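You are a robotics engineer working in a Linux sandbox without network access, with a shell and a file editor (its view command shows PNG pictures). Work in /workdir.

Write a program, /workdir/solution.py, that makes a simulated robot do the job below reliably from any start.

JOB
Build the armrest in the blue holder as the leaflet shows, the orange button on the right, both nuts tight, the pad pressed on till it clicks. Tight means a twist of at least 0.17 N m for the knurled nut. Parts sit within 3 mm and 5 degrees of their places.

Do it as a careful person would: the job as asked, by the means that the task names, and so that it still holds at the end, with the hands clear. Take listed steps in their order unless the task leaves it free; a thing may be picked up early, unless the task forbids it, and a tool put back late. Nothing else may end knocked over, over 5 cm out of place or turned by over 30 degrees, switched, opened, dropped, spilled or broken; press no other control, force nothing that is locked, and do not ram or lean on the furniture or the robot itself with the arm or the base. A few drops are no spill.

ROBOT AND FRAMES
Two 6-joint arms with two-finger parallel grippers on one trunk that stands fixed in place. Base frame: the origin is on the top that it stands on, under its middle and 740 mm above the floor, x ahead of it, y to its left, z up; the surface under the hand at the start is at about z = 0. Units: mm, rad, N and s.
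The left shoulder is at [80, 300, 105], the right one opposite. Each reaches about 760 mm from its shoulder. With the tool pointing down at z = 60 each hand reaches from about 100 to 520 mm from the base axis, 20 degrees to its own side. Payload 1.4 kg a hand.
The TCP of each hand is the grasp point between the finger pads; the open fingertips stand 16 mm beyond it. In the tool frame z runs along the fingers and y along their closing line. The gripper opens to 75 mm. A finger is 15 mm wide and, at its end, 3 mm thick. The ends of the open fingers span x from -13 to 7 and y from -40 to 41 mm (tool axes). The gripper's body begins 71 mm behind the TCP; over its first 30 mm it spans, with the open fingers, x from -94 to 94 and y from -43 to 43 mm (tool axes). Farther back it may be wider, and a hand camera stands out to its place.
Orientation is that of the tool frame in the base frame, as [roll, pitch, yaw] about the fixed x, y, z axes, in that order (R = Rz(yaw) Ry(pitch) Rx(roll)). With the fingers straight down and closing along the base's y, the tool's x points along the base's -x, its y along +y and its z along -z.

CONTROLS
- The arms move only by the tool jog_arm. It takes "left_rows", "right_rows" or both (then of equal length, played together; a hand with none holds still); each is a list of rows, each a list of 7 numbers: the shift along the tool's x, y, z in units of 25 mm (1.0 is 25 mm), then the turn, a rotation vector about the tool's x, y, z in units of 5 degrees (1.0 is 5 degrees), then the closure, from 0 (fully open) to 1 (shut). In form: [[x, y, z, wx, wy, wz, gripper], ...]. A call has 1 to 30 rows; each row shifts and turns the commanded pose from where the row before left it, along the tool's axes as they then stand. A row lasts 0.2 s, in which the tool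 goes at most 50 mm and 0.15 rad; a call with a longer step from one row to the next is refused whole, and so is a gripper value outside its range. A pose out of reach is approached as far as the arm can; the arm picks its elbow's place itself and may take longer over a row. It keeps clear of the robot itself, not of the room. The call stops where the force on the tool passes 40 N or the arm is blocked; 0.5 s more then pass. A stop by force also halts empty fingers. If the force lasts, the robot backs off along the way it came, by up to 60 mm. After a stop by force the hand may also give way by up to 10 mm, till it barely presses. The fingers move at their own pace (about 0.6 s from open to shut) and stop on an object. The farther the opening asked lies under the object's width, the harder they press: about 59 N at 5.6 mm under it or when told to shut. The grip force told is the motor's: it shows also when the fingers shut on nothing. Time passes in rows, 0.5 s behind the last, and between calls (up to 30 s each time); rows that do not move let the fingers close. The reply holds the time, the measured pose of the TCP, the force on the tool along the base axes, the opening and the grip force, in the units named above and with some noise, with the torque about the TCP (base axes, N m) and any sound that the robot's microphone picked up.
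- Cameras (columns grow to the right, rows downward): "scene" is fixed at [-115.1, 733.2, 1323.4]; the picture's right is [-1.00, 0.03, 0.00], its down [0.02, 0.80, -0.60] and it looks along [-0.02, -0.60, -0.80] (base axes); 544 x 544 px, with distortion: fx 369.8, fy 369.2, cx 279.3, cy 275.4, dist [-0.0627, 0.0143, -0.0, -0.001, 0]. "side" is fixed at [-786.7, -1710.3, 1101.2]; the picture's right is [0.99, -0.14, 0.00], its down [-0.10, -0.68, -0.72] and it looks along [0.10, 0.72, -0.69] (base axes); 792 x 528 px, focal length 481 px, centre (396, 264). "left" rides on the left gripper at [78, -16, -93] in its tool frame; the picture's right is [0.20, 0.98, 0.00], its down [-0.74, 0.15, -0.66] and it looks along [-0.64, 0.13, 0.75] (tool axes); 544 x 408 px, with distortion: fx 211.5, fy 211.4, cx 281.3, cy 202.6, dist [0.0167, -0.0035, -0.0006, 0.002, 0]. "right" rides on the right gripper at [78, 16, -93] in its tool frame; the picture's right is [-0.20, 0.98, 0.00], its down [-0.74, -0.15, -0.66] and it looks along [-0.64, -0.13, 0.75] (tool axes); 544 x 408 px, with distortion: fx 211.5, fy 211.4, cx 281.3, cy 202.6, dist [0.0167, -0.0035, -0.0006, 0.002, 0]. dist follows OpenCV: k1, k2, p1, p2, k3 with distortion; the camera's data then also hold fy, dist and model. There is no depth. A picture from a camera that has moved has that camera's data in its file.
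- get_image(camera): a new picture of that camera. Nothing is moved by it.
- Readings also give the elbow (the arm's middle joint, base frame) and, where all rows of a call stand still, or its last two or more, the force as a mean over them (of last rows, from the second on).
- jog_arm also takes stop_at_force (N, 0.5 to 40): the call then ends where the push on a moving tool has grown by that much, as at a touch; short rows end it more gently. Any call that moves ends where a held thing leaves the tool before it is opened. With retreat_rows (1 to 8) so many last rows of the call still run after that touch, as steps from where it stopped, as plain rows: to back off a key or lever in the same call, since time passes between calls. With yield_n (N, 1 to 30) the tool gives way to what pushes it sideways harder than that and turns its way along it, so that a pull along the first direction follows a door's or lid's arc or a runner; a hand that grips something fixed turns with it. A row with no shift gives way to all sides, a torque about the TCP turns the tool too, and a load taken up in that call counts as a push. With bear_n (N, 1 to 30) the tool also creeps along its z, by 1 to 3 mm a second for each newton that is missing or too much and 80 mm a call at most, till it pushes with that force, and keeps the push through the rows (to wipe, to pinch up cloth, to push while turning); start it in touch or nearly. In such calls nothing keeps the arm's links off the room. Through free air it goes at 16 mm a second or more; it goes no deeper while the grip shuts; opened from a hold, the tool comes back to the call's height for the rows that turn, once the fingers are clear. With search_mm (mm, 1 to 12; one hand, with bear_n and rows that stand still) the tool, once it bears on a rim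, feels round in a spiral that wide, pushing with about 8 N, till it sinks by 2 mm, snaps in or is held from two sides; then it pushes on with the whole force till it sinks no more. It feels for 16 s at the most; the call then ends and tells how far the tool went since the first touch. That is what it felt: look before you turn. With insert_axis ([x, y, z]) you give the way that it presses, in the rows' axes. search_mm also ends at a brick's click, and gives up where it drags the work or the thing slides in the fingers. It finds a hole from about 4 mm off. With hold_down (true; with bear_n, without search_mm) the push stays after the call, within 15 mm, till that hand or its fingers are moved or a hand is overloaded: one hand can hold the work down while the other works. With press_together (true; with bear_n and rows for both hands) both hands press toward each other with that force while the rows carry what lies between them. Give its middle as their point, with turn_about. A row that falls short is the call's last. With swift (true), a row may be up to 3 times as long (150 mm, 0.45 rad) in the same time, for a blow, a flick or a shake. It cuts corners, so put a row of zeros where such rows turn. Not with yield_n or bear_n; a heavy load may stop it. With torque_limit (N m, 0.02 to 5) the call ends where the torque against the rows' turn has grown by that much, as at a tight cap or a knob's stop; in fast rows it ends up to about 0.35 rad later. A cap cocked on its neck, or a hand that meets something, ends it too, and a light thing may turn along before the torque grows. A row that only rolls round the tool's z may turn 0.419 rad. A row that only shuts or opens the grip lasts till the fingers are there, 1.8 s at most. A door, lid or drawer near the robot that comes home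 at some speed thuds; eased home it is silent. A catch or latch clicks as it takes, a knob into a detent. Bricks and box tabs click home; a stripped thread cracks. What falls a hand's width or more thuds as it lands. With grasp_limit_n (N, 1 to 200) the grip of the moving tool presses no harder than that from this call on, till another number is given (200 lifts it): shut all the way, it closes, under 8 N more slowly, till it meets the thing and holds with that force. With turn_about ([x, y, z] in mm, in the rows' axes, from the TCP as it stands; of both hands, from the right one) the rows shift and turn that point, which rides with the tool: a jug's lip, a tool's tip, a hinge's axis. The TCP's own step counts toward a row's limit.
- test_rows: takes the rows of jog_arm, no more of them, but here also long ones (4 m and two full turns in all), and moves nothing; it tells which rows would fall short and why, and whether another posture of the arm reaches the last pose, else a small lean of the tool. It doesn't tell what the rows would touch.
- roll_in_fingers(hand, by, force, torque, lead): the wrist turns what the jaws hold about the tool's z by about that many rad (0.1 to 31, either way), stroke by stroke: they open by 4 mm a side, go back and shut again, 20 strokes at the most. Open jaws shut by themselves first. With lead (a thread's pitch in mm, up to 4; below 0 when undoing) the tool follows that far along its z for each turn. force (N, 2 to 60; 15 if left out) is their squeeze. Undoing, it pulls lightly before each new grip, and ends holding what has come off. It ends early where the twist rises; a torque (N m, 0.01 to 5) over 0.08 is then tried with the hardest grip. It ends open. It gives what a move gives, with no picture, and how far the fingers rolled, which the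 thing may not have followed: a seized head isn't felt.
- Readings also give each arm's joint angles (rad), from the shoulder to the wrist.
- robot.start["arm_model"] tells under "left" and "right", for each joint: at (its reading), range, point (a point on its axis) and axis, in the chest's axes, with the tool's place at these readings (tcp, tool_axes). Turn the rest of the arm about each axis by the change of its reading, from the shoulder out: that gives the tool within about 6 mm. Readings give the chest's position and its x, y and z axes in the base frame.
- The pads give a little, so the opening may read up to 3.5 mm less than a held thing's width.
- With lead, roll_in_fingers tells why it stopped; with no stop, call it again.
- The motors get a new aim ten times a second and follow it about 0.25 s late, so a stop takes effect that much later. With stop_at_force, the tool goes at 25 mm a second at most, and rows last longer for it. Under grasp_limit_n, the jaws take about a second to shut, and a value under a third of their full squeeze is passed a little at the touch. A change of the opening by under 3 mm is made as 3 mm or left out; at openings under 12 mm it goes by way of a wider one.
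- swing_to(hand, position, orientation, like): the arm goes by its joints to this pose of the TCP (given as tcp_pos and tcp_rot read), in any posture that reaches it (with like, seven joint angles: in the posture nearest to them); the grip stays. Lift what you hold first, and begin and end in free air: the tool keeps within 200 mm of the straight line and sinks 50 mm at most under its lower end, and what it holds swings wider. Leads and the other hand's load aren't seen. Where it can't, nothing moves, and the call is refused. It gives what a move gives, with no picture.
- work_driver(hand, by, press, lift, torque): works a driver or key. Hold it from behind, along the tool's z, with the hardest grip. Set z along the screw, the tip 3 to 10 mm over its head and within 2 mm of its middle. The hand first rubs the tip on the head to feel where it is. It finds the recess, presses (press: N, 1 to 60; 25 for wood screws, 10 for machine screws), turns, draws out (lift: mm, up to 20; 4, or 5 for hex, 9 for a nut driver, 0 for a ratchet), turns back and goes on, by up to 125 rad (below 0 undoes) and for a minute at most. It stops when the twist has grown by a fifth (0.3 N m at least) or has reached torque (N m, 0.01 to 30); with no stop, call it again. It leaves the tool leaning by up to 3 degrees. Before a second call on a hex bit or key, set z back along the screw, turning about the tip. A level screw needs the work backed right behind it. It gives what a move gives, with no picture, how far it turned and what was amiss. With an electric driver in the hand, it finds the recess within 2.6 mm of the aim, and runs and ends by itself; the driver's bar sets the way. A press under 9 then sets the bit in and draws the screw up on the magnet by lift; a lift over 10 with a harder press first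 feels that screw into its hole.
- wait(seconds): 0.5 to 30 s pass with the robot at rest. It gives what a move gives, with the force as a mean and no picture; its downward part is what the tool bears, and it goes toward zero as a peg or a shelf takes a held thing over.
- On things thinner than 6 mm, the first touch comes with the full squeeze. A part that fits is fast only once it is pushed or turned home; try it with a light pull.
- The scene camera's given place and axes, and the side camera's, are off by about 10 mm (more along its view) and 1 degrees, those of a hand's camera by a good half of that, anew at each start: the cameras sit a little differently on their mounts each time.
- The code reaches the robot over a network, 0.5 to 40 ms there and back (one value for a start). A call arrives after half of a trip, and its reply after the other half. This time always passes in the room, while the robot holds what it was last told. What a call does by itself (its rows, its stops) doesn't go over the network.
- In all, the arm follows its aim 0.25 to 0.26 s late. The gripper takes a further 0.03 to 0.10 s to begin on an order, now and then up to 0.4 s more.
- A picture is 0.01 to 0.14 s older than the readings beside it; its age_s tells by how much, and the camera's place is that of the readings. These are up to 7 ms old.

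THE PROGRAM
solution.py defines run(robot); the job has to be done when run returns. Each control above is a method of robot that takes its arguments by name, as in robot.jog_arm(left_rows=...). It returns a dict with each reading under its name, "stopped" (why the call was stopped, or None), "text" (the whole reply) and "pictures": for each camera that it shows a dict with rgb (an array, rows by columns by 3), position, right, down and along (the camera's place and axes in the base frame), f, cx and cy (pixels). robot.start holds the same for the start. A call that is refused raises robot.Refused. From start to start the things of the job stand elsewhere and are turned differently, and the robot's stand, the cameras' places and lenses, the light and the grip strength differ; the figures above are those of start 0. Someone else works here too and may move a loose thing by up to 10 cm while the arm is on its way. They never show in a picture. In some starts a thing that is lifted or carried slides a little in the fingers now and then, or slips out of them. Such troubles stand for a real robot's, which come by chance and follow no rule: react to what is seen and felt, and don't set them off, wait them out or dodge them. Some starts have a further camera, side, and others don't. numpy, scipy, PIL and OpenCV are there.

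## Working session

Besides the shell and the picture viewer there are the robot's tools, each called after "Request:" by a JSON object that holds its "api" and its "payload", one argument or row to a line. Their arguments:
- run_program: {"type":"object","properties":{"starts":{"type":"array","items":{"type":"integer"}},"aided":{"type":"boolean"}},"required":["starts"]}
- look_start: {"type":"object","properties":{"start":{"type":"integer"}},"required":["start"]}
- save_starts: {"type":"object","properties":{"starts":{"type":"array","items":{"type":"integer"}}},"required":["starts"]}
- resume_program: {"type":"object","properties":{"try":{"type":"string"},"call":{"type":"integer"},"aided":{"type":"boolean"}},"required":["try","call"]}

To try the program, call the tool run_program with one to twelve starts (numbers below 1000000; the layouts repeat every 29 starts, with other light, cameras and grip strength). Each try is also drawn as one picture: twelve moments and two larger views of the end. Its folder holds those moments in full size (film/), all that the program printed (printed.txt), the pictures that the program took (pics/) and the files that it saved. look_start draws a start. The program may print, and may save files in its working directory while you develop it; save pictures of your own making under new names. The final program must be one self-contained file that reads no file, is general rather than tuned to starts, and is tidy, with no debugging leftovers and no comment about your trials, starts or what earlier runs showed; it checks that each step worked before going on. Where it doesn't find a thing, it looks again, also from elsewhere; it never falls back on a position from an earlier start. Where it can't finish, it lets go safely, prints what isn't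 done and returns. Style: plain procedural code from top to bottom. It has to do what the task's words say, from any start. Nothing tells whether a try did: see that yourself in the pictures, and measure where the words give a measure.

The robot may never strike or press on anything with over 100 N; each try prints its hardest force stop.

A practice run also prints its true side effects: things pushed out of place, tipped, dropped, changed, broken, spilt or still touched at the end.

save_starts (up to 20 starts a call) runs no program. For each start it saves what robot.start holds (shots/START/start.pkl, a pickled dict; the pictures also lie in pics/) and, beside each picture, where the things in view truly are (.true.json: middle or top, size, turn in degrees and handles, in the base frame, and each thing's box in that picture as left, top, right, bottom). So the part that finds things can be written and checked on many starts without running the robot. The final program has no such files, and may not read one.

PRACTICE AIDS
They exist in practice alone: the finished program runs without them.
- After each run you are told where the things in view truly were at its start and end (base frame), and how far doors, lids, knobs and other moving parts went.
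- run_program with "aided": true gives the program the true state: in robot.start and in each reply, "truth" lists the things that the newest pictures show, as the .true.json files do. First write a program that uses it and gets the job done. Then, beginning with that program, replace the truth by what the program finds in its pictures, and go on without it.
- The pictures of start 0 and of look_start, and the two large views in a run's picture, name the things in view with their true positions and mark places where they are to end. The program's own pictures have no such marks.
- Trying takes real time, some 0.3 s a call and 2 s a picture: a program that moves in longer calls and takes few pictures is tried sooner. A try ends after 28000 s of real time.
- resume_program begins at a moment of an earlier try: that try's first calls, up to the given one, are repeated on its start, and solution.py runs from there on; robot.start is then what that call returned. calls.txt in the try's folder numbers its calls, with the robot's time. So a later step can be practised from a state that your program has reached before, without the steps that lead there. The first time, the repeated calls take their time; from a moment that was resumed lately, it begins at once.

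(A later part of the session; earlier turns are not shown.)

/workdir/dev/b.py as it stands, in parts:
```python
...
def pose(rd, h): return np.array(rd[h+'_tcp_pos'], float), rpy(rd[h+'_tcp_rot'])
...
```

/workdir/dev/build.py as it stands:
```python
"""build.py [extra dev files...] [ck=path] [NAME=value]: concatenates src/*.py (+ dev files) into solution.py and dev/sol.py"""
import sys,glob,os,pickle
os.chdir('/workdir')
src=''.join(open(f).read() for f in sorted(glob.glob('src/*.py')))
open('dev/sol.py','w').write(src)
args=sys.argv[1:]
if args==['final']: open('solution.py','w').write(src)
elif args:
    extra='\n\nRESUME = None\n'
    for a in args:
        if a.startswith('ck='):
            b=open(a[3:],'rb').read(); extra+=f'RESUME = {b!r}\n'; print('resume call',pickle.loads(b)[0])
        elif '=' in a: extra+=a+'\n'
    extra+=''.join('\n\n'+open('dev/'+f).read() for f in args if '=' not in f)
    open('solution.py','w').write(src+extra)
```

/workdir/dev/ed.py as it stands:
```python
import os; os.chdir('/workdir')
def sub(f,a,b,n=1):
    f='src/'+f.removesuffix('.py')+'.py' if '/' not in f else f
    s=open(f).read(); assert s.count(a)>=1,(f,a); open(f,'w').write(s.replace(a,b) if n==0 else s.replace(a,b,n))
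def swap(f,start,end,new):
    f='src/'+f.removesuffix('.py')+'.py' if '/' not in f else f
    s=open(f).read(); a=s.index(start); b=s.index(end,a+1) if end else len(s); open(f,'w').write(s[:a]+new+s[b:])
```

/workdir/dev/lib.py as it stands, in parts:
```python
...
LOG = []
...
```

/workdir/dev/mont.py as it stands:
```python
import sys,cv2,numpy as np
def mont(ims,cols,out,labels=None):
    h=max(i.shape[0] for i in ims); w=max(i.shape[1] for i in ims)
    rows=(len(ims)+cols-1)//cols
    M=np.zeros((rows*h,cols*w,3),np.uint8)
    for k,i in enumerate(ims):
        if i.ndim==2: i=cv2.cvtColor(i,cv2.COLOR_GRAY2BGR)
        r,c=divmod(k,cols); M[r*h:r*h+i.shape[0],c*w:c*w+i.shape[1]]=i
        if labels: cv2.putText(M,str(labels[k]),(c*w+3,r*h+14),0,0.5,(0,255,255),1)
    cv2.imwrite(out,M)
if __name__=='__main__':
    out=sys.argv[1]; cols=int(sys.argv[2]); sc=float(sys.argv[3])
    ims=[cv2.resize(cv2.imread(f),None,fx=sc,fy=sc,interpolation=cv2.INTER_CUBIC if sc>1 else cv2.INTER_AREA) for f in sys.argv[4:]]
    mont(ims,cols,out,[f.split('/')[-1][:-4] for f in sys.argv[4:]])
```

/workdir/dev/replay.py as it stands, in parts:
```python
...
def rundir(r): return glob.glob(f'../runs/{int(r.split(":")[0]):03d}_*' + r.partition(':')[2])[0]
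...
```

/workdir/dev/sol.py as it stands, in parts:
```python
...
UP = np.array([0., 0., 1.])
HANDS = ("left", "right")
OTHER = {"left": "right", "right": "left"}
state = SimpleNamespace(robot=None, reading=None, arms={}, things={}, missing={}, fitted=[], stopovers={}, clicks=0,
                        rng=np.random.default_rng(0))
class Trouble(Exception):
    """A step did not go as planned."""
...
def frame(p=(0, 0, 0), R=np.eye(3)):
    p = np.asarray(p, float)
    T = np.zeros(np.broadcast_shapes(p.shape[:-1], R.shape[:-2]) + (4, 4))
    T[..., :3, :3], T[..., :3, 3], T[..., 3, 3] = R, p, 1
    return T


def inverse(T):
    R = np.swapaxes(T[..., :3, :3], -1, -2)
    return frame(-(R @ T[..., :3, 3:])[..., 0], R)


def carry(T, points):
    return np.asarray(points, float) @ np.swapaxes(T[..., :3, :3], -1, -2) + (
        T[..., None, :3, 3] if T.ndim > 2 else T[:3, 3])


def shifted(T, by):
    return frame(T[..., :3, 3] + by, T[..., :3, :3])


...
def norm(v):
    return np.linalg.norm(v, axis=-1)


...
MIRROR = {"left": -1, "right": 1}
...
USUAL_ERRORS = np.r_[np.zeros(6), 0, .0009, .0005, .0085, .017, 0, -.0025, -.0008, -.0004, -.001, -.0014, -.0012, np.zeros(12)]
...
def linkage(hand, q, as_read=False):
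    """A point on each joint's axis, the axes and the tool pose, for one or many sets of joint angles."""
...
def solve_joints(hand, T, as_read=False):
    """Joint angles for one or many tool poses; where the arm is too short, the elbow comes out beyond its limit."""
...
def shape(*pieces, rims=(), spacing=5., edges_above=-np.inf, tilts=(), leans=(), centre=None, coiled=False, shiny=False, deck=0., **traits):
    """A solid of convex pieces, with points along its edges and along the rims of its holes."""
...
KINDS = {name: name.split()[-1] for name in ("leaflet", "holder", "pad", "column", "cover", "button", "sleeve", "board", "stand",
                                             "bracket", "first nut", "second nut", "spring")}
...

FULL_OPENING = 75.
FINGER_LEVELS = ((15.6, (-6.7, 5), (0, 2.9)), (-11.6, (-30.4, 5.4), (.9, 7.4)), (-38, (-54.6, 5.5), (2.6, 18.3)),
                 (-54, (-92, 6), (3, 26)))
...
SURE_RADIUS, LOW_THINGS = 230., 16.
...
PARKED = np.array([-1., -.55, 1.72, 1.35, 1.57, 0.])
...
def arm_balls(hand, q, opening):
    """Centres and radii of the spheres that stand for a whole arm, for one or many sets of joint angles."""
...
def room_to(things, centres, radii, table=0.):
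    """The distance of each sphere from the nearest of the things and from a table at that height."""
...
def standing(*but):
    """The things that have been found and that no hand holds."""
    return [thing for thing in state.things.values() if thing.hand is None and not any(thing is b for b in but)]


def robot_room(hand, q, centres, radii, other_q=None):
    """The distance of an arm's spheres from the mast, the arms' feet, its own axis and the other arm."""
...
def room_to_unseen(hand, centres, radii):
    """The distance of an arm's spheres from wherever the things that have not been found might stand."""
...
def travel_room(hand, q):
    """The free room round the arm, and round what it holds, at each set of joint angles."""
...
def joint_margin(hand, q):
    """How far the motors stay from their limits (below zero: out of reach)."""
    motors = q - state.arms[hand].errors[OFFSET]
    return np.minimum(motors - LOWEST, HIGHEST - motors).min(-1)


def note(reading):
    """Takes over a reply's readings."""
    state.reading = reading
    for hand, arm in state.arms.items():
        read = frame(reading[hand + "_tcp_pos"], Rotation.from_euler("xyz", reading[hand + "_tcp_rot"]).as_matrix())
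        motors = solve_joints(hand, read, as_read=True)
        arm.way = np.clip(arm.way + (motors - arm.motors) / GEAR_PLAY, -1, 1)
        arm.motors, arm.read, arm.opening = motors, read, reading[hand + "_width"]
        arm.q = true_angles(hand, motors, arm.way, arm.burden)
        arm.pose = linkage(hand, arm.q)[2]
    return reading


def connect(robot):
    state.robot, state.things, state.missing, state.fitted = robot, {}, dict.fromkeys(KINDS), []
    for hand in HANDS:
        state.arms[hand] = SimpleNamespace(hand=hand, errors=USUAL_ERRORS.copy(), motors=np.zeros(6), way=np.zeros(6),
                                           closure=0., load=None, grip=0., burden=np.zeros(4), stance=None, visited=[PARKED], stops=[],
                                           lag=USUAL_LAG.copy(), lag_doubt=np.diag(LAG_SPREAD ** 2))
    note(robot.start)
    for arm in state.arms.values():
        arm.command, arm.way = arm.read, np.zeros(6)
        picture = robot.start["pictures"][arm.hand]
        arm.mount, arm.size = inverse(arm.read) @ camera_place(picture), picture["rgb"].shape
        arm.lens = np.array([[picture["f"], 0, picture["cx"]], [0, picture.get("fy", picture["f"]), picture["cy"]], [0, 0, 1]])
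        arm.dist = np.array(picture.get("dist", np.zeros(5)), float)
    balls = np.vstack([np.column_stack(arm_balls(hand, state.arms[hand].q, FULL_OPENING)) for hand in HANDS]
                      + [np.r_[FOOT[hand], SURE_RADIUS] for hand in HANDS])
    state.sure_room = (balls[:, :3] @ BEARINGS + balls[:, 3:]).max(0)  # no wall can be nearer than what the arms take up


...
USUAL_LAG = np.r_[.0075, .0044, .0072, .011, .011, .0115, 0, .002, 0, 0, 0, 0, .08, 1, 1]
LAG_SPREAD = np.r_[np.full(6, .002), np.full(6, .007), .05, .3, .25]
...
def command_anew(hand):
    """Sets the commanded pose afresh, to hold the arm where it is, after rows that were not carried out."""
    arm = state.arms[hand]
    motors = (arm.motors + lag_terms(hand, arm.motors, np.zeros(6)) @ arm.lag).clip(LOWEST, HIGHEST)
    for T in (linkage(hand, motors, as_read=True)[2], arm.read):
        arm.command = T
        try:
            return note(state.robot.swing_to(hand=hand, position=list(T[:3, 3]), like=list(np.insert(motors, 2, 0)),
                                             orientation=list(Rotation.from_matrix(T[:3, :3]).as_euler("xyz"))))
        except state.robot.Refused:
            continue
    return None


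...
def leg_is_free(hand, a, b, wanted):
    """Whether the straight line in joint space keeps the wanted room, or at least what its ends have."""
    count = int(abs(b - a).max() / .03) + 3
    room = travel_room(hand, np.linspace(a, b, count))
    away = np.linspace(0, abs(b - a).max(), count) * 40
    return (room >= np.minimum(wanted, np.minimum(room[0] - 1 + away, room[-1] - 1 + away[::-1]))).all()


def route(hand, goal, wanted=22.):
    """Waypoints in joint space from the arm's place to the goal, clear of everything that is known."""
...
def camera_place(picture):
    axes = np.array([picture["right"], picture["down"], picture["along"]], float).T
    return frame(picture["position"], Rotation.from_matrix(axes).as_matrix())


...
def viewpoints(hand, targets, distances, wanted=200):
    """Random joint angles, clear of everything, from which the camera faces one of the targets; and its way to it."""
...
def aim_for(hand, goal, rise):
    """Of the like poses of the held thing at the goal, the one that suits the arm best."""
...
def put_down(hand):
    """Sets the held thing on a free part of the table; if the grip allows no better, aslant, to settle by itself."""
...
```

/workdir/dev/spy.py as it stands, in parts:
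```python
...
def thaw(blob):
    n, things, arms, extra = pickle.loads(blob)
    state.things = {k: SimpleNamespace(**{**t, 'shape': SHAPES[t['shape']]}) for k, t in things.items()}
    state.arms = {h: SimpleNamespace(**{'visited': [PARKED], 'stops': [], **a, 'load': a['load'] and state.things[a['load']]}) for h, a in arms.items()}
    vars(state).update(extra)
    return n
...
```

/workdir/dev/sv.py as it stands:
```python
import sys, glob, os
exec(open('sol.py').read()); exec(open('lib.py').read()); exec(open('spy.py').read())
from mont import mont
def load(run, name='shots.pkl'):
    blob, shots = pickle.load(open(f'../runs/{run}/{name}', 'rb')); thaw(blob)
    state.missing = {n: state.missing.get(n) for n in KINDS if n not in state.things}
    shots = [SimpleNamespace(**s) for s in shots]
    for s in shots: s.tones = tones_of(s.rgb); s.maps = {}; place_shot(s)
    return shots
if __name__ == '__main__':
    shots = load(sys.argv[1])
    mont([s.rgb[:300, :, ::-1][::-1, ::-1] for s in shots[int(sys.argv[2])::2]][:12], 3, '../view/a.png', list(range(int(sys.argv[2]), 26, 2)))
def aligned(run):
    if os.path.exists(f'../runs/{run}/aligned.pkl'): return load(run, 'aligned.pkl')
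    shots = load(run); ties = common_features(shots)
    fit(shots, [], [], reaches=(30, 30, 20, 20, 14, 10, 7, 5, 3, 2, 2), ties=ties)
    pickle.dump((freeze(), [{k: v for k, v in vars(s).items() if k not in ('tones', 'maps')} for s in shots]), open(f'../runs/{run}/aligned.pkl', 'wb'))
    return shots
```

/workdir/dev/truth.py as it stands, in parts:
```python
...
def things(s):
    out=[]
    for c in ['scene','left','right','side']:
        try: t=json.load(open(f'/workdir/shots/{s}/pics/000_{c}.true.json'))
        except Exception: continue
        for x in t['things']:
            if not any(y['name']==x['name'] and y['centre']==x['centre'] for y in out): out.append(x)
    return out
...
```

```bash
cd /workdir/dev && export OPENBLAS_NUM_THREADS=1 && cat > e.py <<'E'
from ed import *
sub('d_arm', '''def note(reading):
    """Takes over a reply's readings."""
    state.reading = reading
    for hand, arm in state.arms.items():
        read = frame(reading[hand + "_tcp_pos"], Rotation.from_euler("xyz", reading[hand + "_tcp_rot"]).as_matrix())
''', '''def tool_reading(reading, hand):
    return frame(reading[hand + "_tcp_pos"], Rotation.from_euler("xyz", reading[hand + "_tcp_rot"]).as_matrix())


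def note(reading):
    """Takes over a reply's readings."""
    state.reading = reading
    for hand, arm in state.arms.items():
        read = shifted(tool_reading(reading, hand), -arm.bias)
''')
swap('d_arm', 'def connect(robot):', '    balls = np.vstack([np.column_stack(arm_balls(hand, state.arms[hand].q, FULL', '''def connect(robot):
    """Sets up the arms' records; the tool's place reads with a steady bias, which the camera's place does not have."""
    state.robot, state.things, state.missing, state.fitted = robot, {}, dict.fromkeys(KINDS), []
    for hand in HANDS:
        picture, read = robot.start["pictures"][hand], tool_reading(robot.start, hand)
        mount = frame(CAMERA_PLACE * (1, MIRROR[hand], 1), (inverse(read) @ camera_place(picture))[:3, :3])
        state.arms[hand] = SimpleNamespace(
            hand=hand, errors=USUAL_ERRORS.copy(), motors=np.zeros(6), way=np.zeros(6), closure=0., load=None, grip=0.,
            burden=np.zeros(4), stance=None, visited=[PARKED], stops=[], lag=USUAL_LAG.copy(), lag_doubt=np.diag(LAG_SPREAD ** 2),
            mount=mount, bias=(read @ mount)[:3, 3] - picture["position"], size=picture["rgb"].shape,
            lens=np.array([[picture["f"], 0, picture["cx"]], [0, picture.get("fy", picture["f"]), picture["cy"]], [0, 0, 1]]),
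            dist=np.array(picture.get("dist", np.zeros(5)), float))
    note(robot.start)
    for arm in state.arms.values():
        arm.command, arm.way = arm.read, np.zeros(6)
''')
sub('d_arm', 'FULL_OPENING = 75.\n', 'FULL_OPENING, CAMERA_PLACE = 75., np.array([77.5, 16.05, -93.4])\n')
sub('d_arm', 'position=list(T[:3, 3]), like', 'position=list(T[:3, 3] + arm.bias), like')
sub('dev/spy.py', "'stops': [], **a", "'stops': [], 'bias': np.zeros(3), **a")
E
python e.py && python build.py && grep -n "move\|Trying\|pick\|in hand\|width\|inspect" ../runs/048_start170/log.txt | tail -22; cat replay.py feas.py
```

```text
96:move spring left 3.3 10.8 None [-0.64  0.   -0.77]
97:  pick spring [ 0.52 57.01] [0.22 0.11 0.15 0.   0.   0.02] 313
98:  pick spring [ 0.54 64.16] [0.88 0.88 0.42 0.   0.   0.01] 315
99:  width 9.6 [-0.24  1.88 -1.01  0.    0.    0.  ]
100:  in hand 0.64 [-1.09  0.08 -0.7   0.05  0.28 -0.04] 320
102:  in hand 0.9 [-0.15  0.   -0.26 -0.03 -0.38  0.02] 322
113:  inspect cover right 3 [ 339.08 -343.53   12.83] 0 False 0.81
114:move cover right 6.7 47.0 [145.6  -23.34   0.  ] [-0.  0. -1.]
115:  pick cover [  0.89 476.98] [ 0.38  0.76  0.15 -0.03  0.01 -0.  ] 358
116:  pick cover [  0.91 429.01] [ 0.65  1.32  0.31 -0.07  0.02 -0.18] 360
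117:  width 46.4 [-0.38 -0.82  0.07  0.    0.   -0.  ]
118:  in hand 0.94 [ 0.75 -0.16 -0.25  0.29 -0.05  0.08] 364
119:Trying again: no free way for the right arm.
120:  in hand 0.94 [ 0.01 -0.09  0.09  0.21  0.03 -0.04] 365
121:Trying again: no free way for the right arm.
122:  in hand 0.94 [-0.02 -0.02 -0.03  0.09  0.02 -0.03] 366
123:Trying again: no free way for the right arm.
124:  in hand 0.94 [-0.01  0.    0.   -0.03 -0.01 -0.02] 367
125:Trying again: no free way for the right arm.
126:  in hand 0.95 [ 0.02 -0.   -0.   -0.01 -0.01 -0.02] 368
127:Trying again: no free way for the right arm.
132:    return set_on_table(move.hand, move.goal)
"""replay.py RUN n1 n2 ...: overlays of the logged fits whose last picture has these call numbers"""
import sys, glob, os
src=open('sol.py').read(); exec(src); exec(open('lib.py').read()); exec(open('spy.py').read())
from mont import mont
def rundir(r): return glob.glob(f'../runs/{int(r.split(":")[0]):03d}_*' + r.partition(':')[2])[0]
_P={}
def picture(d, n, hand):
    if d not in _P:
        calls=[x['n'] for x in pickle.load(open(d+'/log.pkl','rb'))[0] if x['name']=='get_image']
        files=sorted([f for f in glob.glob(d+'/pics/*.png') if int(os.path.basename(f).split('_')[0])>0], key=lambda f:int(os.path.basename(f).split('_')[0]))
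        _P[d]=dict(zip(calls[::-1],files[::-1]))
    assert hand in _P[d][n]
    return cv2.imread(_P[d][n])[:,:,::-1].copy()
def restore(d, rec):
    thaw(rec['state'])
    shots=[SimpleNamespace(**s) for s in pickle.loads(rec['shots'])]
    for s in shots:
        s.rgb=picture(d,s.n,s.hand)[:FREE_ROWS+10]; s.tones=tones_of(s.rgb); s.maps={}
        for z in s.stances.values(): z.burden=getattr(z,'burden',np.r_[0,0,0,getattr(z,'mass',0)])
        place_shot(s)
    return shots,[state.things.get(n) for n in rec['things']]
if __name__=='__main__':
    d=rundir(sys.argv[1]); LOG,F=pickle.load(open(d+'/log.pkl','rb'))
    print([(f['n'],f['things'][0] if f['things'] else '') for f in F] if len(sys.argv)<3 else '')
    ims=[];lab=[]
    for n in sys.argv[2:]:
        rec=[f for f in F if f['n']==int(n.rstrip('br'))][-1]
        shots,things=restore(d,rec)
        if n[-1]=='r': _fit(shots,things,rec['spreads'],**rec['kw'])
        elif n[-1]!='b':
            for t,p in zip(things,rec['after']): t.pose=p
            for h,x in rec['drift'].items(): shots[-1].stances[h].drift=x
        for s in shots:
            place_shot(s); ims.append(draw(s,things,s=1.75)); lab.append(f'{n} {s.hand}')
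    if ims: mont(ims,2,'../view/a.png',lab)
from sv import *
import resource
def load_state(run):
    for f in ('found.pkl','ck_survey.pkl'):
        p=f'../runs/{run}/{f}'
        if os.path.exists(p):
            b=open(p,'rb').read()
            thaw(b if f[0]=='c' else pickle.loads(b)[0]); break
    state.missing={}; state.fitted=[]; state.stopovers={}
    for a in state.arms.values(): a.q=PARKED
    state.table = ConvexHull(np.vstack([carry(t.pose, t.shape.corners) for t in standing(state.things["wall"]) + FOOT_PLATES])[:, :2]).equations
if __name__=='__main__':
  for run in sys.argv[1:]:
    load_state(run); out=[]; T0=time.process_time()
    for name,step in STEPS.items():
        txt=name[:3]+':'
        if name not in state.things: out.append(txt+'-'); continue
        for k in range(6):
            ob=in_the_way(name); n=ob or name; st=STEPS[n]
            try: m=plan_move(state.things[n],*approach_of(n),scene_at(n) if ob else [])
            except Trouble as e: txt+='NONE('+str(e)[:7]+')'; break
            txt+=(f'[{ob}]' if ob else '')+f"{m.hand[0]}{m.cost:.0f}"
            if m.goal is None: txt+=f"w{m.width:.0f}x{carry(m.hold,(0,0,6))[0]:.0f}l{np.degrees(np.arccos(-m.hold[2,2])):.0f}"; break
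            state.things[n].pose=m.goal; txt+='>'
        state.things[name].pose=seat_of(name); state.fitted.append(name)
        if 'nut' in name:
            try: p=plan_strokes(state.things[name]); txt+=f'/{p.hand[0]}{p.sweep/DEG:.0f}'
            except Trouble: txt+='/NONE'
        out.append(txt)
    print(int(run.split('start')[1])%29,state.things['holder'].pose[:2,3].round(),' '.join(out),f'{time.process_time()-T0:.0f}s',resource.getrusage(resource.RUSAGE_SELF).ru_maxrss//1024,flush=True)
```

```bash
cd /workdir/dev && export OPENBLAS_NUM_THREADS=1 && cat > t1.py <<'E'
from replay import *
d = rundir('48:170'); LOG, F = pickle.load(open(d + '/log.pkl', 'rb'))
rec = [f for f in F if f['n'] == 365][-1]; thaw(rec['state'])
hand = 'right'; arm = state.arms[hand]; other = state.arms['left']
def terms(q):
    centres, radii = arm_balls(hand, q, arm.opening)
    out = {t.name: room_to([t], centres, radii, -np.inf).min() for t in standing()}
    out['table'] = room_to([], centres, radii, LOW_THINGS).min(); out['robot'] = robot_room(hand, q[None], centres[None], radii)[0]
    out['unseen'] = room_to_unseen(hand, centres, radii)
    outline = carry(linkage(hand, q)[2] @ arm.load.pose, arm.load.shape.outline)
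    out['load'] = {t.name: round(room_to([t], outline, 0., -np.inf).min()) for t in standing()}
    out['low'] = outline[:, 2].min()
    return out
print(arm.q, other.q, arm.pose, joint_margin(hand, arm.q), state.missing)
print(terms(arm.q))
for r in (0, 20, 40, 60, 90, 130, 160):
    q = solve_joints(hand, shifted(arm.pose, UP * r)); print(r, q, joint_margin(hand, q), travel_room(hand, q[None]))
for n, t in state.things.items(): print(n, t.pose[:3, 3])
E
python t1.py
```

```text
[ 0.    0.1   2.02  1.03  1.58 -1.59] [-1.   -0.56  1.72  1.35  1.57 -0.  ] [[   0.03   -1.      0.    340.03]
 [  -1.     -0.03   -0.   -341.83]
 [   0.     -0.     -1.     55.41]
 [   0.      0.      0.      1.  ]] 0.41133795582658106 {}Traceback (most recent call last):
  File "/workdir/dev/t1.py", line 15, in <module>
    print(terms(arm.q))
          ~~~~~^^^^^^^
  File "/workdir/dev/t1.py", line 11, in terms
    out['load'] = {t.name: round(room_to([t], outline, 0., -np.inf).min()) for t in standing()}
                           ~~~~~^^^^^^^^^^^^^^^^^^^^^^^^^^^^^^^^^^^^^^^^^^
OverflowError: cannot convert float infinity to integer
```

```bash
cd /workdir/dev && export OPENBLAS_NUM_THREADS=1 && sed -i 's/round(room_to(\[t\], outline, 0., -np.inf).min())/room_to([t], outline, 0., -np.inf).min().round()/' t1.py && python t1.py
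```

```text
[ 0.    0.1   2.02  1.03  1.58 -1.59] [-1.   -0.56  1.72  1.35  1.57 -0.  ] [[   0.03   -1.      0.    340.03]
 [  -1.     -0.03   -0.   -341.83]
 [   0.     -0.     -1.     55.41]
 [   0.      0.      0.      1.  ]] 0.41133795582658106 {}
{'leaflet': np.float64(156.69900339621694), 'holder': np.float64(inf), 'pad': np.float64(44.93098139990274), 'wall': np.float64(280.7883132039952), 'column': np.float64(inf), 'board': np.float64(32.172261277681606), 'stand': np.float64(inf), 'bracket': np.float64(inf), 'sleeve': np.float64(inf), 'first nut': np.float64(inf), 'second nut': np.float64(inf), 'button': np.float64(inf), 'spring': np.float64(inf), 'table': np.float64(23.64382844036807), 'robot': np.float64(158.21203118307739), 'unseen': np.float64(39.64382844036807), 'load': {'leaflet': np.float64(154.0), 'holder': np.float64(inf), 'pad': np.float64(40.0), 'wall': np.float64(362.0), 'column': np.float64(inf), 'board': np.float64(27.0), 'stand': np.float64(inf), 'bracket': np.float64(inf), 'sleeve': np.float64(inf), 'first nut': np.float64(inf), 'second nut': np.float64(inf), 'button': np.float64(inf), 'spring': np.float64(inf)}, 'low': np.float64(34.36090219567912)}
0 [ 0.    0.1   2.02  1.03  1.58 -1.59] 0.41133795582658217 [23.64]
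20 [ 0.    0.08  1.96  1.11  1.58 -1.59] 0.3310018147021836 [43.64]
40 [ 0.    0.07  1.89  1.19  1.58 -1.59] 0.25132183209432046 [60.69]
60 [ 0.    0.06  1.82  1.27  1.58 -1.59] 0.17203600985847212 [74.82]
90 [ 0.    0.06  1.7   1.39  1.58 -1.59] 0.05302379814463132 [84.6]
130 [ 0.01  0.08  1.52  1.55  1.58 -1.59] -0.10870640810744847 [84.54]
160 [ 0.01  0.12  1.36  1.68  1.58 -1.59] -0.23605573674793656 [84.41]
leaflet [ 619.11 -372.6     2.33]
holder [274.94 -89.32   0.07]
pad [ 438.02 -344.8    -0.02]
wall [ 728.78 -368.45    2.4 ]
column [275.41 -89.35 100.97]
cover [ 0.56 -0.16 20.68]
board [ 265.03 -320.66   -0.39]
stand [351.35 214.19  -0.37]
bracket [274.79 -89.83  12.35]
sleeve [275.36 -89.72  60.22]
first nut [ 218.37 -459.34   -0.11]
second nut [ 211.05 -385.94    0.07]
button [ 279.02 -137.56  179.33]
spring [ 279.22 -137.58  209.33]
```

```bash
cd /workdir/dev && export OPENBLAS_NUM_THREADS=1 && cat >> t1.py <<'E'
class Stop(Exception): pass
def set_on_table(hand, spot):
    goal = aim_for(hand, spot, 25); q = solve_joints(hand, shifted(goal, UP * 25) @ inverse(arm.load.pose))
    print('spot', spot[:3, 3], 'q', q, 'room', travel_room(hand, q[None]), {k: (np.round(v) if k != 'load' else min(v.values())) for k, v in terms(q).items() if k == 'load' or v < 60})
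    print(travel_room(hand, np.linspace(arm.q, q, 30)).round())
    t = time.time()
    try: print(len(route(hand, q)), time.time() - t)
    except Trouble as e: print(e, time.time() - t)
def lift_clear(hand): pass
for _ in range(6): put_down(hand)
E
python t1.py | tail -n +28
```

```text
Traceback (most recent call last):
  File "/workdir/dev/t1.py", line 28, in <module>
    for _ in range(6): put_down(hand)
                       ~~~~~~~~^^^^^^
  File "<string>", line 1851, in put_down
  File "<string>", line 1840, in lift_clear
  File "<string>", line 1776, in look_at_load
  File "<string>", line 36, in take
  File "<string>", line 699, in take
AttributeError: 'NoneType' object has no attribute 'get_image'
```

```bash
cd /workdir/dev && export OPENBLAS_NUM_THREADS=1 && sed -i 's/^for _ in range(6): put_down/import replay; replay.set_on_table = set_on_table; replay.lift_clear = lift_clear\nfor _ in range(6): put_down/' t1.py && python t1.py | tail -n +28 | sed 's/np.float64//g'
```

```text
[ 24.  24.  23.  23.  23.  23.  16.   5.  -5. -15. -25. -34. -38. -38. -35. -34. -30. -22. -22. -23. -24. -24. -24. -13.  -1.  10.  16.  15.  14.  14.]
no free way for the right arm 19.98756241798401
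spot [ 150.65 -124.3     0.  ] q [ 1.2  -0.09  2.25  1.    1.56 -0.71] room [13.85] {'column': (53.0), 'table': (14.0), 'robot': (35.0), 'unseen': (30.0), 'load': (31.0), 'low': (25.0)}
[ 24.  24.  23.  23.  23.  23.  16.   6.  -5. -15. -25. -34. -37. -41. -35. -34. -33. -25. -23. -23. -24. -24. -25. -17.  -6.   5.  15.  15.  14.  14.]
no free way for the right arm 20.52723479270935
spot [ 152.18 -121.65    0.  ] q [ 1.19 -0.08  2.23  1.    1.56 -0.67] room [13.85] {'column': (48.0), 'table': (14.0), 'robot': (51.0), 'unseen': (30.0), 'load': (34.0), 'low': (25.0)}
[ 24.  24.  23.  23.  23.  23.  17.   6.  -4. -15. -24. -34. -36. -41. -34. -34. -34. -29. -24. -23. -24. -25. -25. -21. -10.   1.  13.  15.  14.  14.]
no free way for the right arm 19.759807586669922
spot [130.4  -68.84   0.  ] q [ 1.28  0.11  2.04  1.    1.55 -0.22] room [13.85] {'table': (14.0), 'robot': (53.0), 'unseen': (30.0), 'load': (551.0), 'low': (25.0)}
[ 24.  23.  23.  23.  23.  20.  10.  -3. -15. -24. -29. -34. -35. -34. -40. -34. -44. -36. -32. -30. -34. -38. -26. -26. -13.  -0.  14.  15.  14.  14.]
no free way for the right arm 22.441153526306152
spot [148.79 -75.47   0.  ] q [ 1.18  0.12  2.04  1.    1.55 -0.14] room [13.85] {'column': (25.0), 'bracket': (51.0), 'table': (14.0), 'unseen': (30.0), 'load': (517.0), 'low': (25.0)}
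[ 24.  23.  23.  23.  23.  22.  15.   4.  -8. -19. -25. -29. -34. -34. -34. -39. -34. -42. -39. -32. -30. -30. -39. -34. -27. -25. -13.  -1.  12.  14.]
no free way for the right arm 22.10149097442627
spot [138.49 -73.29   0.  ] q [ 1.2   0.11  2.04  1.    1.55 -0.  ] room [13.85] {'column': (31.0), 'bracket': (54.0), 'table': (14.0), 'unseen': (30.0), 'load': (518.0), 'low': (25.0)}
[ 24.  23.  23.  23.  23.  22.  14.   3.  -9. -20. -26. -30. -35. -34. -35. -40. -34. -43. -36. -31. -28. -30. -40. -29. -27. -20.  -8.   5.  14.  14.]
no free way for the right arm 21.329262733459473
```

```bash
cd /workdir/dev && export OPENBLAS_NUM_THREADS=1 && cat > rrt.py <<'E'
EFFORT = np.array([1.5, 1.5, 1.2, .8, .8, .5])


def detours(hand, start, goal):
    """Joint angles to try a way round by: above the two ends, then ever farther from the straight line."""
    raised = [solve_joints(hand, shifted(T, UP * rise - back * T[:3, 2])) for rise, back in (
        (40, 0), (0, 50), (90, 0), (50, 50), (160, 0), (120, 50)) for T in linkage(hand, np.array([start, goal]))[2]]
    spread = state.rng.normal(size=(900, 6)) * (.4, .35, .35, .35, .35, .5) - (0, .35, .1, .1, 0, 0)
    between = start + (goal - start) * state.rng.uniform(-.3, 1.3, (900, 1)).clip(0, 1)
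    aims = np.vstack([raised, between + spread * np.geomspace(.5, 3, 900)[:, None] * state.rng.uniform(.3, 1, (900, 1))])
    return aims[joint_margin(hand, aims) > .02]


def route2(hand, goal, wanted=22.):
    """Waypoints in joint space to the goal, clear of all that is known: free legs grow from both ends until they meet."""
    start = state.arms[hand].q
    ends = np.array([start, goal])
    end_room = travel_room(hand, ends)

    def reach(a, b):
        """How far the straight line keeps the wanted room, or near the ends the room that those have."""
        line = np.linspace(a, b, int(abs(b - a).max() / .03) + 3)
        needed = np.minimum(wanted, (end_room - 1 + 40 * abs(line[:, None] - ends).max(-1)).min(-1))
        blocked = np.flatnonzero(travel_room(hand, line) < needed)
        return line[blocked[0] * 2 // 3] if len(blocked) else b

    def shortened(path):
        points, kept = [*np.concatenate([np.linspace(a, b, 3, False) for a, b in zip(path, path[1:])]), path[-1]], [0]
        while kept[-1] < len(points) - 1:
            onward = range(len(points) - 1, kept[-1], -1)
            kept.append(next((i for i in onward if reach(points[kept[-1]], points[i]) is points[i]), kept[-1] + 1))
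        return [points[i] for i in kept]

    if reach(start, goal) is goal:
        return [goal]
    trees = [[start]], [[goal]]
    for count, aim in enumerate(detours(hand, start, goal)):
        for tree in trees[::-1] if count % 2 else trees:
            path = min(tree, key=lambda path: norm((path[-1] - aim) * EFFORT))
            tree.append(path + [reach(path[-1], aim)])
            met, aim = tree[-1][-1] is aim, tree[-1][-1]
        if met:
            return shortened(shortened(trees[1][-1] + trees[0][-1][-2::-1])[::-1])[1:]
    if wanted > 10:
        return route2(hand, goal, wanted / 2)
    raise Trouble(f"no free way for the {hand} arm")
E
cat > t2.py <<'E'
src=open('sol.py').read(); exec(src); exec(open('lib.py').read()); exec(open('spy.py').read()); exec(open('rrt.py').read())
LOG, F = pickle.load(open('../runs/048_start170/log.pkl', 'rb'))
thaw([f for f in F if f['n'] == 365][-1]['state'])
hand = 'right'; arm = state.arms[hand]
for goal in ([ 1.2,-0.09,2.25,1.,1.56,-0.71],[ 1.28,0.11,2.04,1.,1.55,-0.22],[ 1.18,0.12,2.04,1.,1.55,-0.14]):
  for k in range(3):
    t = time.time()
    try: w = np.array([arm.q] + route2(hand, np.array(goal))); print(len(w), norm(np.diff(w, axis=0) * EFFORT).sum().round(2), round(time.time() - t, 1), min(travel_room(hand, np.linspace(a, b, 30)).min() for a, b in zip(w, w[1:])))
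    except Trouble as e: print(e, time.time() - t)
print(w, linkage(hand, w)[2][:, :3, 3])
E
python t2.py
```

```text
6 3.56 8.5 12.819256456046041
7 4.13 11.5 12.819256456046041
4 3.72 9.7 12.819256456046041
5 3.61 6.0 14.379308419422951
6 3.65 12.5 14.379308419422951
5 3.07 11.1 14.379308419422951
5 3.4 11.0 12.37474296747321
4 4.0 7.5 12.37474296747321
5 3.39 10.6 12.37474296747321
[[ 0.    0.1   2.02  1.03  1.58 -1.59]
 [ 0.15 -0.    1.86  0.88  1.65 -1.04]
 [ 0.92 -0.4   1.45  0.63  1.28 -0.47]
 [ 1.17 -0.37  1.86  0.63  1.42 -0.2 ]
 [ 1.18  0.12  2.04  1.    1.55 -0.14]] [[ 340.03 -341.83   55.41]
 [ 400.66 -297.33  135.89]
 [ 226.7   -15.77  461.66]
 [ 172.56   27.4   273.11]
 [ 148.69  -76.63   44.4 ]]
```

```bash
cd /workdir/dev && export OPENBLAS_NUM_THREADS=1 && cat > t3.py <<'E'
src=open('sol.py').read(); exec(src); exec(open('lib.py').read()); exec(open('spy.py').read()); exec(open('rrt.py').read())
res = []
for run in ('048_start171', '048_start173'):
  LOG, F = pickle.load(open(f'../runs/{run}/log.pkl', 'rb'))
  for rec in F[10::14]:
    thaw(rec['state'])
    for hand in HANDS:
        arm = state.arms[hand]
        if abs(arm.q - PARKED).max() < .2: continue
        goals = [PARKED] + list(viewpoints(hand, np.array([t.pose[:3, 3] for t in standing()]), (120, 220), 15)[0][:1])
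        for goal in goals:
            if leg_is_free(hand, arm.q, goal, 22.): continue
            row = []
            for f in (route, route2):
                t = time.process_time()
                try: w = np.array([arm.q] + f(hand, np.array(goal))); row += [len(w), norm(np.diff(w, axis=0) * EFFORT).sum(), time.process_time() - t, min(travel_room(hand, np.linspace(a, b, 30)).min() for a, b in zip(w, w[1:]))]
                except Trouble as e: row += [0, np.nan, time.process_time() - t, np.nan]
            res.append(row)
res = np.array(res); np.set_printoptions(threshold=10000, linewidth=200); print(res); print(np.nanmean(res, 0))
E
timeout 550 python t3.py
```

```text
[[ 4.    2.68  1.16  5.96  4.    2.56  1.27  5.96]
 [ 3.    2.34  0.07 22.01  3.    2.26  0.15 22.01]
 [ 3.    3.18  0.08  7.41  3.    3.15  0.09  7.41]
 [ 3.    2.59  0.13  7.41  3.    2.67  0.1   7.41]
 [ 4.    2.58  1.11 21.98  4.    2.4   1.34 21.98]
 [ 0.     nan  8.81   nan  6.    5.14  4.13 21.89]
 [ 3.    1.38  0.05 21.89  3.    1.36  0.05 21.89]
 [ 3.    3.13  0.06 16.41  3.    3.28  0.07 16.41]
 [ 3.    1.15  0.08 16.66  3.    1.22  0.05 16.66]
 [ 4.    5.2   1.81 23.66  3.    5.22  0.19 24.54]
 [ 4.    1.36  0.17 23.91  3.    1.67  0.24 27.05]
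 [ 3.    3.7   0.41 14.83  3.    3.64  0.14 14.88]
 [ 3.    2.02  0.13 14.88  3.    1.98  0.21 14.86]
 [ 3.    0.96  0.08 13.66  3.    1.29  0.06 13.66]
 [ 3.    3.56  0.11  4.23  3.    3.54  0.13  4.23]
 [ 3.    1.4   0.05 14.93  3.    1.33  0.06 14.93]
 [ 3.    3.93  2.02 20.46  6.    3.68  1.98 20.41]
 [ 3.    1.76  0.1   5.76  3.    1.75  0.09  5.76]
 [ 3.    1.01  0.09 20.42  3.    0.97  0.16 19.84]
 [ 3.    4.82  0.33 21.45  4.    4.78  0.89 22.44]
 [ 3.    1.96  0.06 22.44  3.    2.21  0.82 22.44]
 [ 4.    2.29  0.25 12.01  3.    2.34  0.17 12.01]
 [ 3.    1.82  0.42 12.01  4.    1.8   0.81 12.01]
 [ 4.    2.18  0.55 -1.92  5.    2.06  1.05 -1.92]
 [ 3.    4.17  0.35 22.1   3.    4.18  0.09 23.51]
 [ 4.    2.87  0.68 23.28  4.    2.91  0.47 26.6 ]
 [ 3.    2.58  0.33 -0.87  3.    2.8   0.15 -0.84]
 [ 4.    2.16  0.65 -1.24  3.    2.26  1.38 -0.84]
 [ 3.    4.23  0.25 19.03  3.    4.49  0.91 19.03]
 [ 3.    3.03  0.54 19.03  4.    2.9   0.87 18.78]
 [ 3.    2.63  0.22  6.78  3.    2.62  0.19  6.78]
 [ 3.    3.58  0.41 13.75  3.    3.48  1.38 13.75]
 [ 3.    4.24  0.26 19.09  3.    4.49  0.86 19.09]
 [ 3.    3.03  0.52 19.09  4.    3.16  0.86 19.09]
 [ 3.    2.71  0.35  5.89  3.    2.59  0.21  5.89]
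 [ 3.    3.62  0.6   9.37  4.    3.65  2.49  9.37]
 [ 3.    2.23  0.21 21.46  4.    2.1   0.54 21.45]
 [ 3.    3.15  0.44 24.65  4.    3.06  1.39 24.96]
 [ 3.    3.06  0.09  4.1   3.    3.12  0.09  4.1 ]
 [ 3.    2.41  0.74  4.1   4.    2.57  0.32  4.04]
 [ 3.    2.    0.18 21.71  3.    1.93  0.55 21.44]
 [ 3.    3.5   0.19 14.31  3.    3.55  0.33 15.08]
 [ 3.    1.78  0.36 14.96  4.    1.63  0.42 14.33]
 [ 3.    1.97  0.11 28.12  4.    1.85  0.18 21.96]
 [ 5.    5.41  4.96 12.11  0.     nan 30.31   nan]]
[ 3.16  2.76  0.68 14.62  3.4   2.76  1.29 14.92]
```

```bash
cd /workdir/dev && export OPENBLAS_NUM_THREADS=1 && python - <<'E'
s=open('rrt.py').read()
s=s.replace("aims = np.vstack([raised, between","aims = np.vstack([raised, state.arms[hand].visited[:-13:-1], between")
open('rrt.py','w').write(s)
E
cat > t4.py <<'E'
src=open('sol.py').read(); exec(src); exec(open('lib.py').read()); exec(open('spy.py').read()); exec(open('rrt.py').read())
LOG, F = pickle.load(open(f'../runs/048_start173/log.pkl', 'rb'))
for rec in F[10::14][-2:]:
    thaw(rec['state'])
    for hand in HANDS:
        arm = state.arms[hand]
        if abs(arm.q - PARKED).max() < .2: continue
        goals = [PARKED] + list(viewpoints(hand, np.array([t.pose[:3, 3] for t in standing()]), (120, 220), 15)[0][:1])
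        for goal in goals:
            if leg_is_free(hand, arm.q, goal, 22.): continue
            print(rec['n'], hand, arm.q, goal, travel_room(hand, np.array([arm.q, goal])), state.arms[OTHER[hand]].q)
            for f in (route, route2, route2, route2):
                t = time.process_time()
                try: w = np.array([arm.q] + f(hand, np.array(goal))); print(np.array([len(w), norm(np.diff(w, axis=0) * EFFORT).sum(), time.process_time() - t, min(travel_room(hand, np.linspace(a, b, 30)).min() for a, b in zip(w, w[1:]))]))
                except Trouble as e: print('fail', time.process_time() - t)
                if f is route: print(w)
E
timeout 550 python t4.py
```

```text
848 right [-0.02  0.42  1.63  1.14  1.66 -1.26] [ 1.02  0.77  0.95  1.07  1.15 -1.58] [22.74 22.16] [-0.99 -0.55  1.73  1.36  1.58  0.01]
[ 3.    2.    0.17 21.71]
[[-0.02  0.42  1.63  1.14  1.66 -1.26]
 [ 0.47  0.42  1.35  1.14  1.2  -1.19]
 [ 1.02  0.77  0.95  1.07  1.15 -1.58]]
[ 3.    1.93  0.8  21.4 ]
[ 4.    1.95  1.13 21.03]
[ 3.    2.18  1.16 22.16]
910 left [ 0.95  0.43  0.87  1.19  1.12 -0.51] [-1.   -0.55  1.72  1.35  1.57  0.  ] [15.08 60.06] [-0.15 -0.65  1.9   1.42  0.31 -1.64]
[ 3.    3.5   0.17 14.31]
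[[ 0.95  0.43  0.87  1.19  1.12 -0.51]
 [ 0.53  0.2   1.02  1.07  1.11 -0.69]
 [-1.   -0.55  1.72  1.35  1.57  0.  ]]
[ 3.    3.55  0.48 15.08]
[ 3.    3.55  0.48 15.08]
[ 3.    3.55  0.46 15.08]
910 left [ 0.95  0.43  0.87  1.19  1.12 -0.51] [0.67 0.52 1.44 1.37 2.34 0.08] [15.08 29.34] [-0.15 -0.65  1.9   1.42  0.31 -1.64]
[ 4.    1.49  0.21 13.42]
[[ 0.95  0.43  0.87  1.19  1.12 -0.51]
 [ 0.85  0.4   0.83  1.12  1.19 -0.55]
 [ 0.78  0.42  0.96  1.2   1.51 -0.65]
 [ 0.67  0.52  1.44  1.37  2.34  0.08]]
[ 4.    1.5   1.05 14.72]
[ 3.    1.68  0.68 14.39]
[ 4.    1.68  1.01 13.77]
910 right [-0.15 -0.65  1.9   1.42  0.31 -1.64] [-1.   -0.55  1.72  1.35  1.57  0.  ] [28.12 62.38] [ 0.95  0.43  0.87  1.19  1.12 -0.51]
[ 3.    2.1   0.21 22.77]
[[-0.15 -0.65  1.9   1.42  0.31 -1.64]
 [-0.77 -0.58  1.52  1.44  1.63 -0.16]
 [-1.   -0.55  1.72  1.35  1.57  0.  ]]
[ 4.    1.89  0.33 21.72]
[ 4.    1.86  0.49 21.72]
[ 4.    1.86  0.36 21.84]
910 right [-0.15 -0.65  1.9   1.42  0.31 -1.64] [0.02 0.02 2.02 1.08 1.59 0.19] [28.12 40.81] [ 0.95  0.43  0.87  1.19  1.12 -0.51]
[ 3.    2.56  0.59 25.87]
[[-0.15 -0.65  1.9   1.42  0.31 -1.64]
 [-0.39 -0.54  1.41  1.26  0.64 -1.75]
 [ 0.02  0.02  2.02  1.08  1.59  0.19]]
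[ 4.    2.06  1.17 22.35]
[ 4.    2.46  2.13 23.18]
[ 4.    2.58  1.63 22.58]
```

```bash
cd /workdir/dev && export OPENBLAS_NUM_THREADS=1 && python - <<'E'
s=open('rrt.py').read()
s=s.replace("between + spread * np.geomspace(.5, 3, 900)[:, None] * state.rng.uniform(.3, 1, (900, 1))])","between + spread * .25 * np.linspace(3, 12, 900)[:, None] ** state.rng.random((900, 1)) ** .5])")
s=s.replace("""    trees = [[start]], [[goal]]
    for count, aim in enumerate(detours(hand, start, goal)):
        for tree in trees[::-1] if count % 2 else trees:
            path = min(tree, key=lambda path: norm((path[-1] - aim) * EFFORT))
            tree.append(path + [reach(path[-1], aim)])
            met, aim = tree[-1][-1] is aim, tree[-1][-1]
        if met:
            return shortened(shortened(trees[1][-1] + trees[0][-1][-2::-1])[::-1])[1:]
""","""    trees, aims = ([[start]], [[goal]]), detours(hand, start, goal)
    for aim in (aim for batch in np.array_split(aims, 30) for aim in batch[travel_room(hand, batch) > wanted]):
        paths = [min(tree, key=lambda path: norm((path[-1] - aim) * EFFORT)) for tree in trees]
        tips = [reach(path[-1], aim) for path in paths]
        if tips[0] is tips[1]:
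            return shortened(shortened(paths[1] + [aim] + paths[0][::-1])[::-1])[1:]
        for tree, path, tip in zip(trees, paths, tips):
            if abs(tip - path[-1]).max() > .1:
                tree.append(path + [tip])
""")
open('rrt3.py','w').write(s.replace('route2','route3').replace('detours','detours3'))
E
cat > t5.py <<'E'
import sys
src=open('sol.py').read(); exec(src); exec(open('lib.py').read()); exec(open('spy.py').read()); exec(open('rrt.py').read()); exec(open('rrt3.py').read())
res = []; T0 = time.time()
run = sys.argv[1]
LOG, F = pickle.load(open(f'../runs/{run}/log.pkl', 'rb'))
for rec in F[::-7]:
    thaw(rec['state'])
    if all(abs(a.q - PARKED).max() > .2 for a in state.arms.values()) or any(a.load for a in state.arms.values()):
      for hand in HANDS:
        arm = state.arms[hand]
        if time.time() - T0 > 450: break
        goals = viewpoints(hand, np.array([t.pose[:3, 3] for t in standing()]), (110, 180), 30)[0]
        for goal in goals[np.argsort(travel_room(hand, goals))[:2]] if len(goals) else ():
            if leg_is_free(hand, arm.q, goal, 22.): continue
            row = []
            for f in (route, route2, route3):
                t = time.process_time()
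                try: w = np.array([arm.q] + f(hand, np.array(goal))); row += [norm(np.diff(w, axis=0) * EFFORT).sum(), time.process_time() - t, min(travel_room(hand, np.linspace(a, b, 30)).min() for a, b in zip(w, w[1:]))]
                except Trouble as e: row += [np.nan, time.process_time() - t, np.nan]
            res.append(row)
res = np.array(res); np.set_printoptions(threshold=10000, linewidth=200); print(res[(res[:, 1::3] > 4).any(1)]); print(len(res), np.nanmean(res, 0), np.isnan(res).sum(0))
E
(timeout 570 python t5.py 048_start173 > o1.txt &  timeout 570 python t5.py 048_start171 > o2.txt; wait); cat o1.txt o2.txt
```

```text
[[ 1.92  0.93 15.08  1.18  5.31 13.89  1.18  1.62 13.71]
 [ 3.32  0.6  20.41  2.71  5.26 20.41  3.39  0.81 20.41]
 [ 3.56  0.78 20.02  4.98  8.38 20.02  5.03  1.45 20.02]
 [ 2.07  0.97  9.96  2.75  5.04 14.2   1.98  6.18 12.01]
 [ 2.22  5.01 13.86  2.98  3.5  20.05  2.76  2.7  20.05]
 [ 1.46  4.53 11.86  2.21  5.73 12.01  2.3   0.81 12.01]
 [ 3.51  3.13 20.94  4.72  6.43 20.94  4.27  0.84 20.94]]
65 [ 2.39  0.71 15.41  2.49  1.29 15.52  2.58  0.54 15.52] [0 0 0 0 0 0 0 0 0]
[[ 4.65  9.05 14.13  4.41 21.4  11.88  4.9   8.11 11.05]
 [  nan 14.85   nan  4.83 24.34  6.4   5.04 11.87 12.28]
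 [ 3.84  5.8  18.91  4.24  1.09 18.91  4.19  0.75 18.91]
 [ 5.02  2.96 20.26  4.74 24.48 12.1   5.32  1.05 20.26]
 [  nan 15.07   nan  5.31 25.85 13.54  5.14  0.57 22.09]
 [  nan 14.51   nan  4.6  11.16 12.64  4.6   4.34 12.42]
 [  nan  2.89   nan  2.25 31.21 -2.85   nan 23.86   nan]]
33 [ 2.59  2.6  15.4   2.9   4.95 13.98  3.15  1.89 15.18] [4 0 4 0 0 0 1 0 1]
```

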